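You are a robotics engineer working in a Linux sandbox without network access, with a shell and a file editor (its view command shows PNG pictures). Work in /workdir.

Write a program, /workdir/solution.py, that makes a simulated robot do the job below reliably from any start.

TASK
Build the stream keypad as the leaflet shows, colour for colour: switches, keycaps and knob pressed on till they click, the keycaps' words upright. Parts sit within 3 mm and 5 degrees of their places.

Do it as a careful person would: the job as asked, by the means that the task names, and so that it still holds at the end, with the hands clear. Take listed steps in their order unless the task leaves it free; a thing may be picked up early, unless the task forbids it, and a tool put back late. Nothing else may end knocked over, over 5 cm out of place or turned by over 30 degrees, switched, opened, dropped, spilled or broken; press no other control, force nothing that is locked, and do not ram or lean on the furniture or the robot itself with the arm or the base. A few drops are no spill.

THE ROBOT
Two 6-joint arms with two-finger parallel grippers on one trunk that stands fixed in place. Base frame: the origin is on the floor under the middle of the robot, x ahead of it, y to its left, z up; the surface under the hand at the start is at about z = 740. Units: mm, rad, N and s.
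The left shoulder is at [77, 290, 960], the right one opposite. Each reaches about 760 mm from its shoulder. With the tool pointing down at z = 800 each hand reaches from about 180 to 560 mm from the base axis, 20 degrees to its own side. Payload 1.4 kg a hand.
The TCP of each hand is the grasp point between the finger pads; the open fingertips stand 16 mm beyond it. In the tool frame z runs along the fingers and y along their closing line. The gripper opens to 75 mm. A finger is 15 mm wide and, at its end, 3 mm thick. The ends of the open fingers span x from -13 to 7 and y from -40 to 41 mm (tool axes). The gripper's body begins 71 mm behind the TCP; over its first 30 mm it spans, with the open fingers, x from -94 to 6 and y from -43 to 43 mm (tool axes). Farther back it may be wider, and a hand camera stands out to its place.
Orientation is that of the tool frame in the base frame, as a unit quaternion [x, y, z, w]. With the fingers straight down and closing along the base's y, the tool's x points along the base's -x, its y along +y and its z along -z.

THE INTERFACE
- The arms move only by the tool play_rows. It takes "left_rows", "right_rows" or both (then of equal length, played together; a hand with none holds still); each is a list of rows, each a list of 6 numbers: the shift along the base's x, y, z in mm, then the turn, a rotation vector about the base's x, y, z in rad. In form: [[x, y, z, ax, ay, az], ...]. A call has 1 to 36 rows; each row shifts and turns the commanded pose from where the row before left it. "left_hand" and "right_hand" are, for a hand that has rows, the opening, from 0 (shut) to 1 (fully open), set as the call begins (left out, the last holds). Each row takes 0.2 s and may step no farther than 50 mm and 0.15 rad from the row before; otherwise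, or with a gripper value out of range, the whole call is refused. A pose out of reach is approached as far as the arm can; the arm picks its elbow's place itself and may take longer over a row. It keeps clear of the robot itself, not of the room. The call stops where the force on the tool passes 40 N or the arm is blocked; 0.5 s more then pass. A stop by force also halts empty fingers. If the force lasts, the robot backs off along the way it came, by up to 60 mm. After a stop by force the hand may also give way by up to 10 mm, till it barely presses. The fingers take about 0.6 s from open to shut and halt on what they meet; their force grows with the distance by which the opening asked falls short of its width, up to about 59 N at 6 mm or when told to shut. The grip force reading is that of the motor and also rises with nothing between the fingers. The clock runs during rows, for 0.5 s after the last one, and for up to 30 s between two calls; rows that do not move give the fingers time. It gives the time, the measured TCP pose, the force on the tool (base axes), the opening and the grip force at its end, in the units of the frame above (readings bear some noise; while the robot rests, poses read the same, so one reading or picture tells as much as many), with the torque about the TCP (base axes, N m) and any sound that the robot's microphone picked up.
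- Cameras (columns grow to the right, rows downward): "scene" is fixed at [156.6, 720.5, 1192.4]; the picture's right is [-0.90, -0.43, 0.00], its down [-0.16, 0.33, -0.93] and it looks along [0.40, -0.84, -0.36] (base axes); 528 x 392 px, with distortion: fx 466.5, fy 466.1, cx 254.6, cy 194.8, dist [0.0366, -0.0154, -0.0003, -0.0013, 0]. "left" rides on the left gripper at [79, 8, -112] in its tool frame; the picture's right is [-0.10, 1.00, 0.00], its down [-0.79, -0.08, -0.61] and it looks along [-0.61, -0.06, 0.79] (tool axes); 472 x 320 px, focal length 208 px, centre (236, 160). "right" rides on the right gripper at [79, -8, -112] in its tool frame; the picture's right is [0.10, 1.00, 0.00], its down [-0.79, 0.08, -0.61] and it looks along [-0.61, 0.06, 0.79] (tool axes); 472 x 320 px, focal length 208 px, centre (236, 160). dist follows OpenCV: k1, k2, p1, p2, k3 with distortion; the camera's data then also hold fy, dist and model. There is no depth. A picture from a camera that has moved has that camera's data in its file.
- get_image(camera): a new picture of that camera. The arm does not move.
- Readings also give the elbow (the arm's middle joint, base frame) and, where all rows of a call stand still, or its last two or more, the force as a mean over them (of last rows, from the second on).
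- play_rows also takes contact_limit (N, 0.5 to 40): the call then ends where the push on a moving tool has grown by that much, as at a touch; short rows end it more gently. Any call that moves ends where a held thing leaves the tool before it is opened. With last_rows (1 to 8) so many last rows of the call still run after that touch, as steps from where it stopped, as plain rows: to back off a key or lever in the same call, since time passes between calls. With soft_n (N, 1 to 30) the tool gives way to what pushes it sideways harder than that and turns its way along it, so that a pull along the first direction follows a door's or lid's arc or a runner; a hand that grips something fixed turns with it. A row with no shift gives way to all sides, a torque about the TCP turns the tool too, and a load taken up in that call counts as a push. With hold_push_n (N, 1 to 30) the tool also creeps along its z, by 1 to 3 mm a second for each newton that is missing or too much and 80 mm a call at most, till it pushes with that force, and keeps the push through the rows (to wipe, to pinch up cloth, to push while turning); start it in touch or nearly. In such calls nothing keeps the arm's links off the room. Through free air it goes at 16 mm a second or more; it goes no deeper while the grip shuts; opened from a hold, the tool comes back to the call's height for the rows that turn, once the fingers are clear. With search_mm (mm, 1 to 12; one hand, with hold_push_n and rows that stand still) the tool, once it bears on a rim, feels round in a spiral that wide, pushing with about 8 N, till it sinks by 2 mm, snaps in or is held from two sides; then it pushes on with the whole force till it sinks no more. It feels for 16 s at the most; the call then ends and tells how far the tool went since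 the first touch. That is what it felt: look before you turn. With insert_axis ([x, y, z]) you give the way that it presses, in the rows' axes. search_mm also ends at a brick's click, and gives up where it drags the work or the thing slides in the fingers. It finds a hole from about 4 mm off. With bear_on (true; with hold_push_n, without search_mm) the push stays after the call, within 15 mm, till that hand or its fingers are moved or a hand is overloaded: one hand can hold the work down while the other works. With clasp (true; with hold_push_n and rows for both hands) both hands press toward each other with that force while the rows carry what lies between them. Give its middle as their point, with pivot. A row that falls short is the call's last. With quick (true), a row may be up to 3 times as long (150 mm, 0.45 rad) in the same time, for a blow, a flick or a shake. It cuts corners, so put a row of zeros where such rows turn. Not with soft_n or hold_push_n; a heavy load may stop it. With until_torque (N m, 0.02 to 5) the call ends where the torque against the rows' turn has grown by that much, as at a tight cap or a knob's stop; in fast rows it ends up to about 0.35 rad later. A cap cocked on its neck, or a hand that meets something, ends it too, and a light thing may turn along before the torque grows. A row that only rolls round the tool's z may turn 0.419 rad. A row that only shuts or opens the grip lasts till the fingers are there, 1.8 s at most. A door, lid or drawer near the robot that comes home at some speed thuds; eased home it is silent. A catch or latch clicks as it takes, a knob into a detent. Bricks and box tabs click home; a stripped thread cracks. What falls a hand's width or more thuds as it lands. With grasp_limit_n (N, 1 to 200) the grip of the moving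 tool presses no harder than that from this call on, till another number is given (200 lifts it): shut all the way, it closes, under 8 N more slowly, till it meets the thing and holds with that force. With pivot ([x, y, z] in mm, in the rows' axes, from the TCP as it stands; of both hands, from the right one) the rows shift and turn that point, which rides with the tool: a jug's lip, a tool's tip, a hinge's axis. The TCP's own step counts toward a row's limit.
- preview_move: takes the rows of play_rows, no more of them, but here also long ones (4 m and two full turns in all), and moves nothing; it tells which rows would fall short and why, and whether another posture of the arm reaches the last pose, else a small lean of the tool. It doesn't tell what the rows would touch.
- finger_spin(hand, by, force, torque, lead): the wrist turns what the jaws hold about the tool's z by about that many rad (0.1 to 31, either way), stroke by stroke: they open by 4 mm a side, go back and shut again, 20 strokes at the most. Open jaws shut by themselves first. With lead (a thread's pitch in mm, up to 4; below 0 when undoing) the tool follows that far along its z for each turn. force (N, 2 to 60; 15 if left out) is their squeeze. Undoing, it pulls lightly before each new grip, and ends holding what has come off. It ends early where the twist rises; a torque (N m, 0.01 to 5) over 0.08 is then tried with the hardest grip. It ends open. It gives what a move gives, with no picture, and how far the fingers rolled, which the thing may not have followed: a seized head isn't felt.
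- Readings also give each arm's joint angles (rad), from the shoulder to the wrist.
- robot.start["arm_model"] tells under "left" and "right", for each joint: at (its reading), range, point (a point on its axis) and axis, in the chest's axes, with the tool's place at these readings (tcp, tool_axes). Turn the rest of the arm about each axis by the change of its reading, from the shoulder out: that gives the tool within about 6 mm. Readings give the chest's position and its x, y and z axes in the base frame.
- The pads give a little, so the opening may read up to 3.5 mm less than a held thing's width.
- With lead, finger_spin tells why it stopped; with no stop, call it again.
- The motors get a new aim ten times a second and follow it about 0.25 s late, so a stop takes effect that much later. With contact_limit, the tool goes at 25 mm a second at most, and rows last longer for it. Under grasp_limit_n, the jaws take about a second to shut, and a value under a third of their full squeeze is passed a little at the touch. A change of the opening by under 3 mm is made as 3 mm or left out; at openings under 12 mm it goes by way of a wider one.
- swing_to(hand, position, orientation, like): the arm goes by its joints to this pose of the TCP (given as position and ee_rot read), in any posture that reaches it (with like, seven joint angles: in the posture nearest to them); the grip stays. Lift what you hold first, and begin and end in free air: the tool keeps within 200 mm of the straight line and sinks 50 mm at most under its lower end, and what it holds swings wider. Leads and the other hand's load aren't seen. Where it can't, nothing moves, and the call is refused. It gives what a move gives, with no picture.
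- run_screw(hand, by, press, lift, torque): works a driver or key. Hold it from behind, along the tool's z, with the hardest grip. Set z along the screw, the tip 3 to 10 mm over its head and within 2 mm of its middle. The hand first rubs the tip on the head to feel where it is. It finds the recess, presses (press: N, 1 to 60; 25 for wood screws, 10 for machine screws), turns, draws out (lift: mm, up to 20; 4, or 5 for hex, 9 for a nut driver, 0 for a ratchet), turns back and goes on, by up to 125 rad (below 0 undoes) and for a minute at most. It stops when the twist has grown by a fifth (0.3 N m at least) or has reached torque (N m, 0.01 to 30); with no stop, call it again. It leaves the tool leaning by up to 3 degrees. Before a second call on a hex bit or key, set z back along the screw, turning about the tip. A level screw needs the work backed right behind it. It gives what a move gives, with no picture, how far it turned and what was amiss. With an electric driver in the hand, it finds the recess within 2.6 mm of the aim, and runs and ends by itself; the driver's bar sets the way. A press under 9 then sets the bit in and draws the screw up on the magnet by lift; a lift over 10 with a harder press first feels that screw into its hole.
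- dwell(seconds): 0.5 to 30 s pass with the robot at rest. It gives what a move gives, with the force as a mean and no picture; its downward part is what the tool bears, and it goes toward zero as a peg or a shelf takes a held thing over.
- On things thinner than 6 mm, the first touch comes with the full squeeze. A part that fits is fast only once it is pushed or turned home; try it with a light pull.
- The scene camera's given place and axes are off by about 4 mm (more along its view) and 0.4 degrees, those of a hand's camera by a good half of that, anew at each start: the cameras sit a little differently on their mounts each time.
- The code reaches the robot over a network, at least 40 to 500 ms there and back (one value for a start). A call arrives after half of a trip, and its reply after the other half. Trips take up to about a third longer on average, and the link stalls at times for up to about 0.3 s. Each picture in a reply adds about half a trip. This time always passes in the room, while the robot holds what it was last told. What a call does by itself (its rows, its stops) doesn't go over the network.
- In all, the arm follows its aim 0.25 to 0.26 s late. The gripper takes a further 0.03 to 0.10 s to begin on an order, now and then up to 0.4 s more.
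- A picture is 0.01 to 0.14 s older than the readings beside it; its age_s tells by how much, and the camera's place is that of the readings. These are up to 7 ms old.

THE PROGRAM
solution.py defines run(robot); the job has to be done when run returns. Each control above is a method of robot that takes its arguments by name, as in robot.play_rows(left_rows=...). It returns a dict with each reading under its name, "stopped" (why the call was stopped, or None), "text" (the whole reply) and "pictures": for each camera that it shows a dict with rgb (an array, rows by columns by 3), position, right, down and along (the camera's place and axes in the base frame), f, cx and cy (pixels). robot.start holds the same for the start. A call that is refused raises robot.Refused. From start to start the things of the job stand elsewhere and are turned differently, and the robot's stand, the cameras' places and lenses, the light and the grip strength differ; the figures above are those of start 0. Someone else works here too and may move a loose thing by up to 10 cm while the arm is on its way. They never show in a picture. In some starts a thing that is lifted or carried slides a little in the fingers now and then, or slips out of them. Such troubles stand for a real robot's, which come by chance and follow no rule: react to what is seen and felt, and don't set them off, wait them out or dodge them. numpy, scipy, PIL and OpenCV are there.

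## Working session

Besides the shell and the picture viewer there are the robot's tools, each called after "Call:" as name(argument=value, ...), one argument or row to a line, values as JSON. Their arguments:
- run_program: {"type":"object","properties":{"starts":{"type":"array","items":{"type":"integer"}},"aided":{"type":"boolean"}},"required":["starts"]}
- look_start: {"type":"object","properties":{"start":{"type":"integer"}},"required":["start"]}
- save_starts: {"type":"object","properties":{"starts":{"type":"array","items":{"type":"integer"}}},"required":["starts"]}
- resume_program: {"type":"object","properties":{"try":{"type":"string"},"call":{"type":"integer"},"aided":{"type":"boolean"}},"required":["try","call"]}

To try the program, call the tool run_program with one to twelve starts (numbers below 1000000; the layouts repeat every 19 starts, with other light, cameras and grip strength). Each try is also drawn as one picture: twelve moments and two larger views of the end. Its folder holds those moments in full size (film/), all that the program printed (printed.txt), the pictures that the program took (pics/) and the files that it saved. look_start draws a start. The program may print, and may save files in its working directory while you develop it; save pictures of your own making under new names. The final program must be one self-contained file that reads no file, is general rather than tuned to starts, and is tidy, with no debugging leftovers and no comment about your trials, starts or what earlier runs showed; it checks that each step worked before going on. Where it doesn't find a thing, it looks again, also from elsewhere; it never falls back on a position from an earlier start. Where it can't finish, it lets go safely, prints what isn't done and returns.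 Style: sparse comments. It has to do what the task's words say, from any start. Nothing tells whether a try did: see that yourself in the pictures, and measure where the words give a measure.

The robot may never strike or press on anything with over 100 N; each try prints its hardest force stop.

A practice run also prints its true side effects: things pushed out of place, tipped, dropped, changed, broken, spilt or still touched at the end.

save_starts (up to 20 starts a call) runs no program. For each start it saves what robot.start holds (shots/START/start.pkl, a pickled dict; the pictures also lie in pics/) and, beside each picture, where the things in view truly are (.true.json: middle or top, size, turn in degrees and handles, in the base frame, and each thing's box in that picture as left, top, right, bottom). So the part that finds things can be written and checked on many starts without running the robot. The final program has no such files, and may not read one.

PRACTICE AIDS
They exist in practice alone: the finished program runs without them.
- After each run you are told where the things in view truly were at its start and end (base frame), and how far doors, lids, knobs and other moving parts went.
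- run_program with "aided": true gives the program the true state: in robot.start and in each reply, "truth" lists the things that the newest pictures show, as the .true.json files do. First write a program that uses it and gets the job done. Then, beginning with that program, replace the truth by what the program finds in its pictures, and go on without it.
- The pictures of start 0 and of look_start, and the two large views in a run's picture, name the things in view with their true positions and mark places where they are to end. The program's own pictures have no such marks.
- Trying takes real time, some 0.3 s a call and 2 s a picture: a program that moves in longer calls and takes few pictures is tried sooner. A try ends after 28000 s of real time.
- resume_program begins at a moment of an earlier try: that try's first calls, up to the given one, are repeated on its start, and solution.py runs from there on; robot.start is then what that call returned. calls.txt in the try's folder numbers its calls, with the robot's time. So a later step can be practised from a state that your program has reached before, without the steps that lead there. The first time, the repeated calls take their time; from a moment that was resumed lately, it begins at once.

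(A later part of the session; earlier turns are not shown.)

View /tmp/a.png

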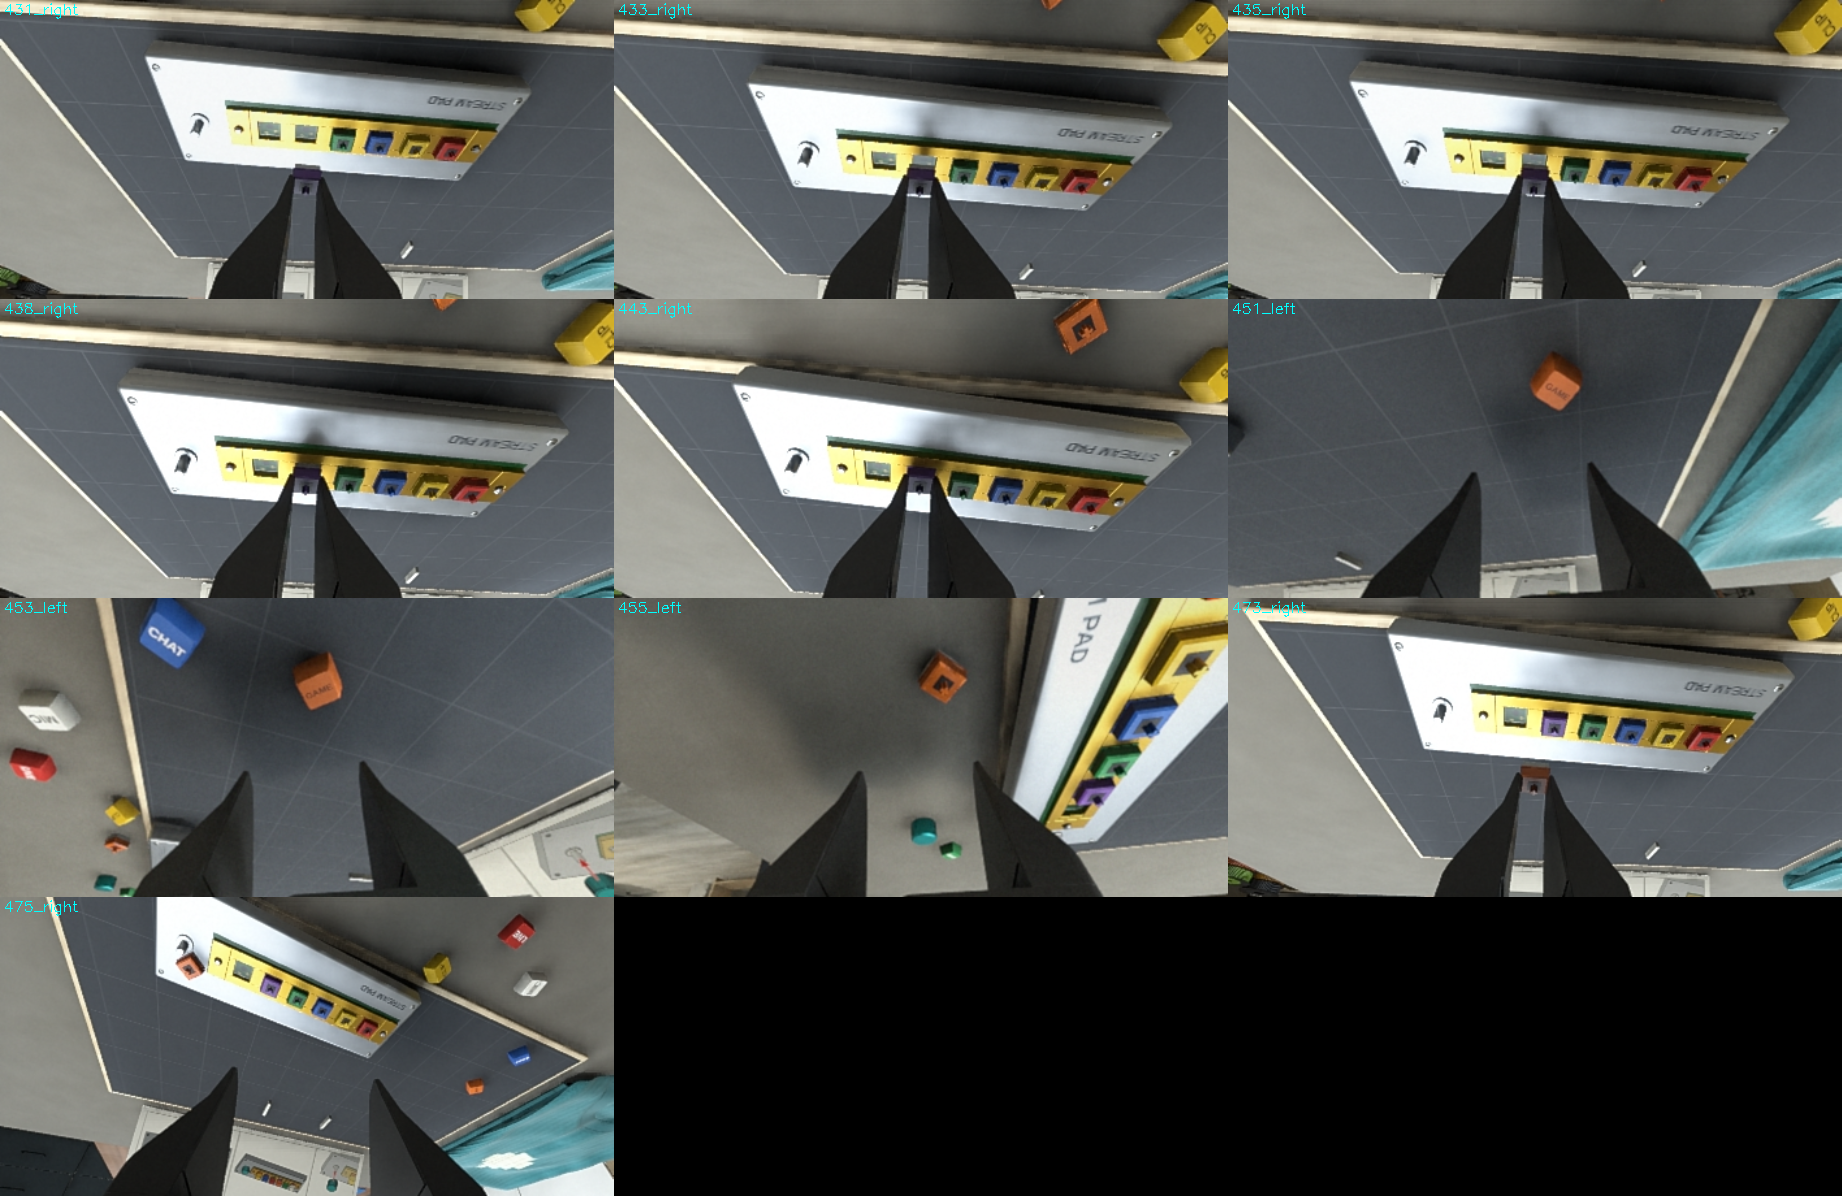

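```bash
cd /workdir; wc -l src/*; cat src/job.py
```

```text
   308 src/arm.py
   307 src/bench.py
    26 src/cam.py
   100 src/dev.py
   130 src/edges.py
   152 src/flat.py
     4 src/head.txt
   417 src/job.py
    87 src/kin.py
   189 src/plan.py
   211 src/scout.py
    45 src/scout0.py
   240 src/solid.py
    59 src/word.py
  2275 total


class Search:
    """Where a seat may truly lie, as an offset from where it is seen. Each touch that misses it tells a little."""
    GRID = np.moveaxis(np.mgrid[-6:6.1:0.25, -6:6.1:0.25], 0, -1)

    def __init__(self, likely=np.zeros(2)):
        self.best, self.aim = likely, likely
        self.odds = (1 + (((self.GRID - likely) / (0.7, 1.3)) ** 2).sum(-1) / 4) ** -3

    def touched(self, at, fits=False):
        inside = 1 / (1 + np.exp((np.abs(self.GRID - at).max(-1) - 1.2) / 0.25))
        self.odds *= 0.1 + 0.9 * (inside if fits else 1 - inside)
        drift = self.best - self.aim + 0.5 * np.clip(at - self.best, -2, 2)
        self.best = self.GRID.reshape(-1, 2)[cv2.blur(self.odds, (9, 9)).argmax()]
        self.aim = self.best - drift


class Job:
    def __init__(self, robot):
        self.bench = Bench(robot)
        self.plan = Planner(self.bench)
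        self.scout = Scout(self.bench, self.plan)
        self.offsets, self.plate_near = {}, None

    def build(self):
        bench = self.bench
        if not self.persist(self.look_round, 4):
            return
        dbg_ckpt(self, "start")
        self.go_on()

    def go_on(self):
        bench = self.bench
        if not bench.seated:
            self.persist(self.bring_case_near, 4)
            dbg_ckpt(self, "near")
        if not bench.seated and not self.persist(self.seat_plate, 10):
            return
        dbg_ckpt(self, "plate")
        for kind, _, (colour, solid, u) in product((SWITCH, KEYCAP, KNOB), range(2), LEAFLET):
            ready = solid is not KEYCAP or any(SEATS[other] == u for other in bench.mounted)
            if solid is kind and ready and (colour, solid) not in bench.mounted:
                self.persist(lambda: self.mount(colour, solid), 9)
                dbg_ckpt(self, colour + solid.name)

    def leave(self):
        """Takes the hands away, and tells what is not done."""
        bench = self.bench
        for arm in bench.arms:
            self.persist(lambda: bench.park(arm) or True, 3)
        left = ["%s %s" % (colour, solid.name) for colour, solid in SEATS if (colour, solid) not in bench.mounted]
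        print("Not mounted: " + ", ".join(["switch plate"] * (not bench.seated) + left) if left else "The keypad is built.")

    def persist(self, step, times):
        """Repeats a step till it reports that it is done."""
        for _ in range(times):
            try:
                if step():
                    return True
            except Exception as trouble:
                print("Trying again:", trouble)
                dbg("TROUBLE" if isinstance(trouble, Trouble) else "BUG", trouble, traceback.format_exc().split("\n")[-6:-2:3] if isinstance(trouble, Trouble) else traceback.format_exc())
                for arm in self.bench.arms:
                    self.let_go(arm)
        return False

    def let_go(self, arm):
        """Sets down what a hand still holds, opens the fingers and rises."""
        with suppress(Exception):
            if arm.hold and arm.hold.part:
                arm.lift(25)
                return self.put_down(arm, arm.hold.part)
        with suppress(Exception):
            if arm.hold:
                p, R = arm.pose()
                points = arm.hold.points @ R.T + p
                arm.lift(-(points[:, 2] - self.bench.ground(points)).min(), contact_limit=8)
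        arm.hold = None
        with suppress(Exception):
            if not arm.parked:
                arm.grip(min(arm.width + 6, 75))
                arm.lift(25)

    def come_down(self, arm, target, heights, seen, opening=None, alone=True):
        """Travels over a pose and lands at falling heights, looking each time, till the arm lands where it aims."""
        p, R = target()
        self.bench.travel(arm, p + (heights[0] + 25) * UP, R, opening, alone)
        seen(self.bench.look(arm, (8, 5, 3, 2)))
        for i, height in enumerate(heights + heights[-1:] * 3):
            p, R = target()
            if not arm.land(p + height * UP, R):
                raise Trouble("the %s hand was stopped on its way down" % arm.name)
            seen(self.bench.look(arm))
            miss = arm.pose()[0] - target()[0] - height * UP
            dbg("  hover", height, miss, arm.force)
            if i + 1 >= len(heights) and np.abs(miss).max() < 0.9 + 0.3 * (i + 1 - len(heights)):
                break

    def look_round(self):
        self.scout.note(self.bench.calibrate())
        return True

    def sweep(self, goal):
        """The boxes that the case passes through on its way to a place."""
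        places = np.linspace(self.bench.belief["case"], goal, 8)
        return [np.array([placed(UP * MAT, place) for place in places]),
                np.array([frame(place)[0] for place in places]), np.tile([110, 40, 30], (8, 1))]

    def in_the_way(self, goal):
        return [part for part in self.bench.loose if gap(part.points(), self.sweep(goal)) < 14]

    def screens_plate(self, goal):
        """Whether the case would there be under the camera of a hand that leans far out for the plate's outer end."""
        x, y, _ = self.bench.plate[0] if self.bench.plate else np.zeros(3)
        end = np.array([x, y + 76.5 * np.sign(y), 0])
        return min(arm.radius(end) for arm in self.bench.arms) > 655 and abs(end[1] - goal[1]) < 145

    def bring_case_near(self):
        """Draws the case to the board's front rim, where the arms reach it well enough to press the parts home."""
        bench = self.bench
        board, case = bench.belief["board"].copy(), bench.belief["case"].copy()
        turn = board[2] + np.pi * round((case[2] - board[2]) / np.pi)
        goals = [np.r_[placed([u, -106, 0], board)[:2], turn] for u in range(-140, 141, 20)]
        goal = min(goals, key=lambda goal: len(self.in_the_way(goal)) + abs(placed([ROW, 0, 0], goal)[1]) / 50
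                   + abs(goal[1] - case[1]) / 150 + 5 * self.screens_plate(goal))
        dbg("case goal", goal, "from", case, [(p.colour, p.p) for p in self.in_the_way(goal)])
        if case[0] < goal[0] + 25:
            return True
        self.plan.reserved = [self.sweep(goal)]
        for _ in range(12):
            if not self.in_the_way(goal):
                self.scout.note([bench.overview(frame(goal)[1] + [30, 0, MAT])])
                if not self.in_the_way(goal):
                    break
            self.persist(lambda: self.set_aside(self.in_the_way(goal)[0]), 1)
        else:
            return False
        self.plan.reserved = []
        self.drag_case(goal)
        return bench.belief["case"][0] < goal[0] + 25

    def set_aside(self, part):
        if self.scout.inspect(part):
            self.put_down(self.take(part, False)[0], part)

    def drag_case(self, goal):
        bench = self.bench
        holds = [self.plan.post_grip(arm, goal) for arm in bench.arms]
        for arm, hold in zip(bench.arms, holds):
            first = arm is bench.arms[0]
            self.come_down(arm, lambda: hold.tool(*bench.on_case(0)), [18, 12], bench.check_case if first else bool, 24, first)
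            arm.reach(*hold.tool(*bench.on_case(0)), 2.5)
            arm.grip(0)
            dbg("post", arm.width, arm.pose()[0] - hold.tool(*bench.on_case(0))[0], arm.force)
            if not 1 < arm.width < 13:
                raise Trouble("the %s hand missed its post on the case" % arm.name)
        before, case = [arm.pose()[0] for arm in bench.arms], bench.belief["case"].copy()
        steps = np.linspace(case, goal, 25)[1:]
        paths = [arm.line(*(hold.tool(placed(UP * (CASE_TOP + 1), place), frame(place)[0]) for place in steps))
                 for arm, hold in zip(bench.arms, holds)]
        reply = bench.robot.play_rows(**{arm.name + "_rows": arm.rows(arm.aims(path)) for arm, path in zip(bench.arms, paths)})
        for arm in bench.arms:
            arm.answer(reply)
        shift = np.mean([arm.pose()[0] - p for arm, p in zip(bench.arms, before)], 0)
        dbg("dragged", shift, [(a.width, a.force, a.pose()[0] - h.tool(placed(UP * CASE_TOP, goal), frame(goal)[0])[0]) for a, h in zip(bench.arms, holds)])
        bench.belief.reset("case", np.r_[case[:2] + shift[:2], goal[2]], [6, 6, 0.05])
        bench.nudged(3)
        for arm in bench.arms:
            arm.grip(24)
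            arm.lift(40)
        for arm in bench.arms:
            bench.check_case(bench.overview(bench.on_case(0)[0], arm))
            dbg("after drag", bench.belief["case"], bench.belief["board"], tr(bench, "keypad case"), tr(bench, "keypad work board"))

    def plate_seat(self):
        seat, axes = self.bench.on_case(ROW)
        return seat, facing(axes)

    def plate_gaps(self, p, R):
        """How far each end of the plate is from its seat."""
        seat, axes = self.plate_seat()
        return np.array([(p - seat + (facing(R) - axes)[:, 0] * u) @ axes for u in (-78, 78)])

    def seat_plate(self):
        bench = self.bench
        if self.plate_near is not None or not bench.plate:
            bench.seek_plate(placed([0, 60, MAT], bench.belief["board"]) if self.plate_near is None else self.plate_near)
        if bench.plate[0][2] > CASE_TOP - 4 and self.plate_is_seated():
            return True
        bench.plate, self.plate_near = (bench.plate[0], facing(bench.plate[1])), bench.plate[0]
        arm, hold, opening, middle = self.plan.plate_grip(*bench.plate)
        self.come_down(arm, lambda: hold.tool(*bench.plate), [12, 9], bench.track_plate, opening)
        arm.reach(*hold.tool(*bench.plate), 2)
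        arm.grip(0)
        dbg("plate gripped", arm.width, arm.pose()[0] - hold.tool(*bench.plate)[0], arm.force, tr(bench, "switch plate"))
        if not opening - 16 < arm.width < opening - 8:
            raise Trouble("the fingers missed the plate")
        bench.track_plate(bench.look(arm))
        arm.hold, bench.plate = Hold(arm.pose(), *bench.plate, PLATE_BOX, arm.width), None
        try:
            arm.lift(14)
            pinned = middle and self.plate_onto_pins(arm)
            if not pinned:
                self.plate_behind_case(arm)
            pose, arm.hold = arm.hold.thing(*arm.pose()), None
        finally:
            self.plate_near = np.r_[arm.pose()[0][:2], MAT]
        arm.grip(opening)
        arm.lift(30)
        bench.nudged()
        bench.plate, self.plate_near = pose, pose[0]
        return pinned and self.plate_is_seated()

    def plate_is_seated(self):
        bench = self.bench
        bench.askew = True
        bench.track_plate(bench.overview(bench.on_case(ROW)[0]))
        gaps = self.plate_gaps(*bench.plate)
        dbg("plate gaps", gaps.ravel(), tr(bench, "switch plate"), tr(bench, "keypad case"))
        if np.abs(gaps).max() < 2.8:
            bench.plate, bench.seated = None, True
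        return bench.seated

    def watch_plate(self, view):
        arm, hidden = view.arm, cv2.dilate(view.fingers, None, iterations=3)
        share, p, R = fit_plate(view, *arm.hold.thing(view.p, view.R), [1, 1, 1, 0.05, 0.05, 0.05], hidden)
        if share > 0.3:
            arm.hold = Hold((view.p, view.R), p, R, PLATE_BOX, arm.hold.width)
        dbg("  held plate", arm.hold.p, "%.2f" % share, "gaps", self.plate_gaps(p, R).ravel(), tr(self.bench, "switch plate"))

    def plate_behind_case(self, arm):
        """Lays the plate on the mat, where it is in easy reach."""
        bench = self.bench
        self.watch_plate(bench.look(arm))
        p, R = arm.pose()
        centre, blocks = arm.hold.thing(p, R)[0], bench.blocks()
        shifts = [np.array([bench.on_case(0)[0][0] + 80 - centre[0], arm.side * y, 0]) for y in (40, 20, 0, -20, -40, 60)]
        points = PLATE_UNDERSIDE @ arm.hold.thing(p, R)[1].T + [*centre[:2], MAT + 2]
        shift = max(shifts, key=lambda shift: min(gap(points + shift, blocks), 12))
        arm.follow(arm.line((p + shift, R), step=8))
        self.watch_plate(bench.look(arm))
        arm.lift(MAT - arm.hold.thing(*arm.pose())[0][2], 3)
        dbg("laid", arm.force, arm.pose()[0], tr(bench, "switch plate"))

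    def plate_onto_pins(self, arm):
        """Lowers the plate, each time a little elsewhere, till both its ends go down over their pins."""
        ends = Search(), Search()

        def over(height=0.0):
            (seat, axes), (a, b) = self.plate_seat(), (end.aim for end in ends)
            return arm.hold.tool(seat + axes @ [*(a + b) / 2, height], axes @ rot(UP * (b - a)[1] / 156))

        self.come_down(arm, over, [16, 12], self.watch_plate)
        for _ in range(14):
            arm.land(*over(1), learn=0)
            rest = arm.aim
            arm.push(4, rest)
            self.bench.nudged(0.3)
            self.watch_plate(self.bench.look(arm))
            gaps = self.plate_gaps(*arm.hold.thing(*arm.pose()))
            if np.abs(gaps).max() < 3.5:
                return True
            for end, (u, v, height) in zip(ends, gaps):
                end.touched(np.array([u, v]), height < 3.5)
            arm.push(0, rest, stay=0)
            arm.lift(20)
        return False

    def mount(self, colour, solid):
        part = self.scout.find(colour, solid)
        arm, direct = self.take(part, True)
        try:
            legible = solid is not KEYCAP or part.word[0] > part.word[1:].max() + 0.7
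            if direct and legible and self.fit_on(arm, part):
                return self.finish(arm, part)
            self.put_down(arm, part)
        finally:
            self.scout.last[colour] = arm.pose()[0]
        return False

    def take(self, part, direct):
        bench, solid = self.bench, part.solid
        arm, hold, opening, direct = self.plan.taking(part, direct)
        part.tries += 1
        self.come_down(arm, lambda: hold.tool(part.p, part.R), [24, 18], lambda view: self.scout.track(part, view), opening)
        p, R = hold.tool(part.p, part.R)
        arm.reach(p, R, 2.2)
        arm.grip(0)
        dbg("  gripped", arm.width, arm.force)
        if not solid.width - 2.5 < arm.width < solid.width + 1.6:
            raise Trouble("the fingers missed the %s" % part)
        view = bench.look(arm)
        self.scout.track(part, view, hold)
        arm.hold = Hold((view.p, view.R), part.p, part.R, solid.points, arm.width, part)
        dbg("  hold", arm.hold.p, "planned", hold.p, "turn", rotvec(arm.hold.R @ hold.R.T) / DEG, view.tally)
        self.scout.lose(part)
        arm.lift(25, 4)
        return arm, direct

    def put_down(self, arm, part):
        bench = self.bench
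        for _ in range(4):
            pose = self.plan.resting(arm, part, arm.hold)[1]
            if pose is None:
                raise Trouble("there is no place for the %s" % part)
            p, R = pose
            dbg("put", p, "tool z", R[:, 2], "part z", (R @ arm.hold.R)[:, 2])
            bench.travel(arm, p + 30 * UP, R)
            self.scout.note([bench.look(arm, (8, 5, 3, 2))], part)
            if gap(arm.hold.points @ R.T + p + 3 * UP, bench.blocks()) > 5:
                break
        arm.land(p + 8 * UP, R)
        arm.land(p - UP, R, learn=0)
        part.p, part.R = arm.hold.thing(*arm.pose())
        dbg("  put at", arm.pose()[0] - p, arm.force)
        bench.loose.append(part)
        arm.hold, part.tries = None, part.tries - 1
        arm.grip(2 * part.solid.half + 8)
        arm.lift(25)

    def fit_on(self, arm, part):
        """Feels for the seat with light touches, and presses the part once it has gone in. Tells whether it stays there."""
        bench, solid, u = self.bench, part.solid, SEATS[part.colour, part.solid]
        turn = self.plan.fitting(arm, part, arm.hold)[1]
        if turn is None:
            return False
        found = self.offsets.setdefault((arm.name, solid), [np.zeros(2)])
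        search = Search(np.mean(found, 0))

        def over(offset, height):
            p, R = bench.on_case(u + offset[0], offset[1], height)
            return arm.hold.tool(p, R @ rot(UP * turn))

        def where():
            p, R = bench.on_case(u)
            return (arm.hold.thing(*arm.pose())[0] - p) @ R

        self.come_down(arm, lambda: over(search.aim, solid.entry), [12, 6], bench.check_case)
        bench.sounds.clear()
        presses = 0
        for _ in range(8):
            arm.land(*over(search.aim, solid.entry - 2), learn=0)
            dbg("  landed", where(), arm.force)
            rest = arm.aim
            arm.push(6, rest)
            bench.nudged(0.3)
            view = bench.look(arm)
            at = where()
            dbg("  touch", search.best, at, arm.force, arm.width, view.tally, mine(bench, part), bench.sounds)
            if bench.clicked() or at[2] < solid.entry - (0.8 if solid is KEYCAP else 2):
                rest = arm.aims([arm.q, arm.joints(*over(at, max(at[2] - 2, solid.seat + 1)))])[-1]
                self.press(arm, rest, (7, 13, 19) if solid is SWITCH else (7, 13, 19, 24, 29, 35))
                presses += 1
                dbg("  pressed", where(), mine(bench, part))
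                if bench.clicked() or (solid is SWITCH and min(at[2], where()[2]) < solid.entry - 3):
                    found.append(at[:2])
                    return True
            search.touched(at[:2])
            arm.push(0, rest, stay=0)
            arm.lift(20)
            if where()[2] < solid.entry - 1:
                return True
            if presses == 3:
                break
        part.tries += 1
        return False

    def press(self, arm, rest, forces):
        """Pushes harder step by step till something clicks, and eases off. Gives the force that it got to."""
        most = 0
        for force in forces:
            if self.bench.clicked():
                break
            whole = arm.push(force, rest)
            dbg("  press", force, arm.force, arm.width, self.bench.sounds, whole)
            most = max(most, arm.force[2])
            if not whole:
                break
        if not arm.adrift:
            arm.push(2, rest)
        return most

    def finish(self, arm, part):
        """Lets go of a part in its seat. A switch, which slides in the fingers, may still need a push from their tips."""
        bench, home = self.bench, False
        arm.hold, part.pushes = None, []
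        bench.mounted.append((part.colour, part.solid))
        try:
            arm.grip(arm.width + 5)
            arm.lift(25)
            bench.nudged()
            home = bench.clicked() or self.persist(lambda: self.thumb(part), 6)
        finally:
            home = home or bench.clicked()
            if not home:
                bench.mounted.pop()
        dbg("MOUNTED" if home else "NO CLICK", part, bench.sounds, mine(bench, part))
        return home

    def thumb(self, part):
        """Pushes on a part, by turns astride its stem and on its very top. A click can go unheard: what bears the
        hardest push three times at full depth is home too."""
        bench, solid = self.bench, part.solid
        level, opening, edge = (solid.seat + solid.height, 0, 2.5) if len(part.pushes) % 2 else (solid.top, 6.5, 5.9)
        top = SEATS[part.colour, solid], 0, level + 1
        arm, p, R = self.plan.pressing(bench.on_case(*top)[0], edge)
        hold = Hold((p, R), *bench.on_case(*top), np.zeros((1, 3)))
        self.come_down(arm, lambda: hold.tool(*bench.on_case(*top)), [12, 7], bench.check_case, opening)
        arm.land(*hold.tool(*bench.on_case(*top)), learn=0)
        force = self.press(arm, arm.aim, (8, 14, 20, 25, 32))
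        height = hold.thing(*arm.pose())[0][2] - CASE_TOP - level
        dbg("  thumbed %.1f %.1f" % (force, height), arm.adrift, opening, hold.thing(*arm.pose())[0] - bench.on_case(*top)[0])
        part.pushes.append(force > 25.5 and abs(height) < 3)
        arm.lift(25)
        bench.nudged()
        return bench.clicked() or sum(part.pushes) == 3
```

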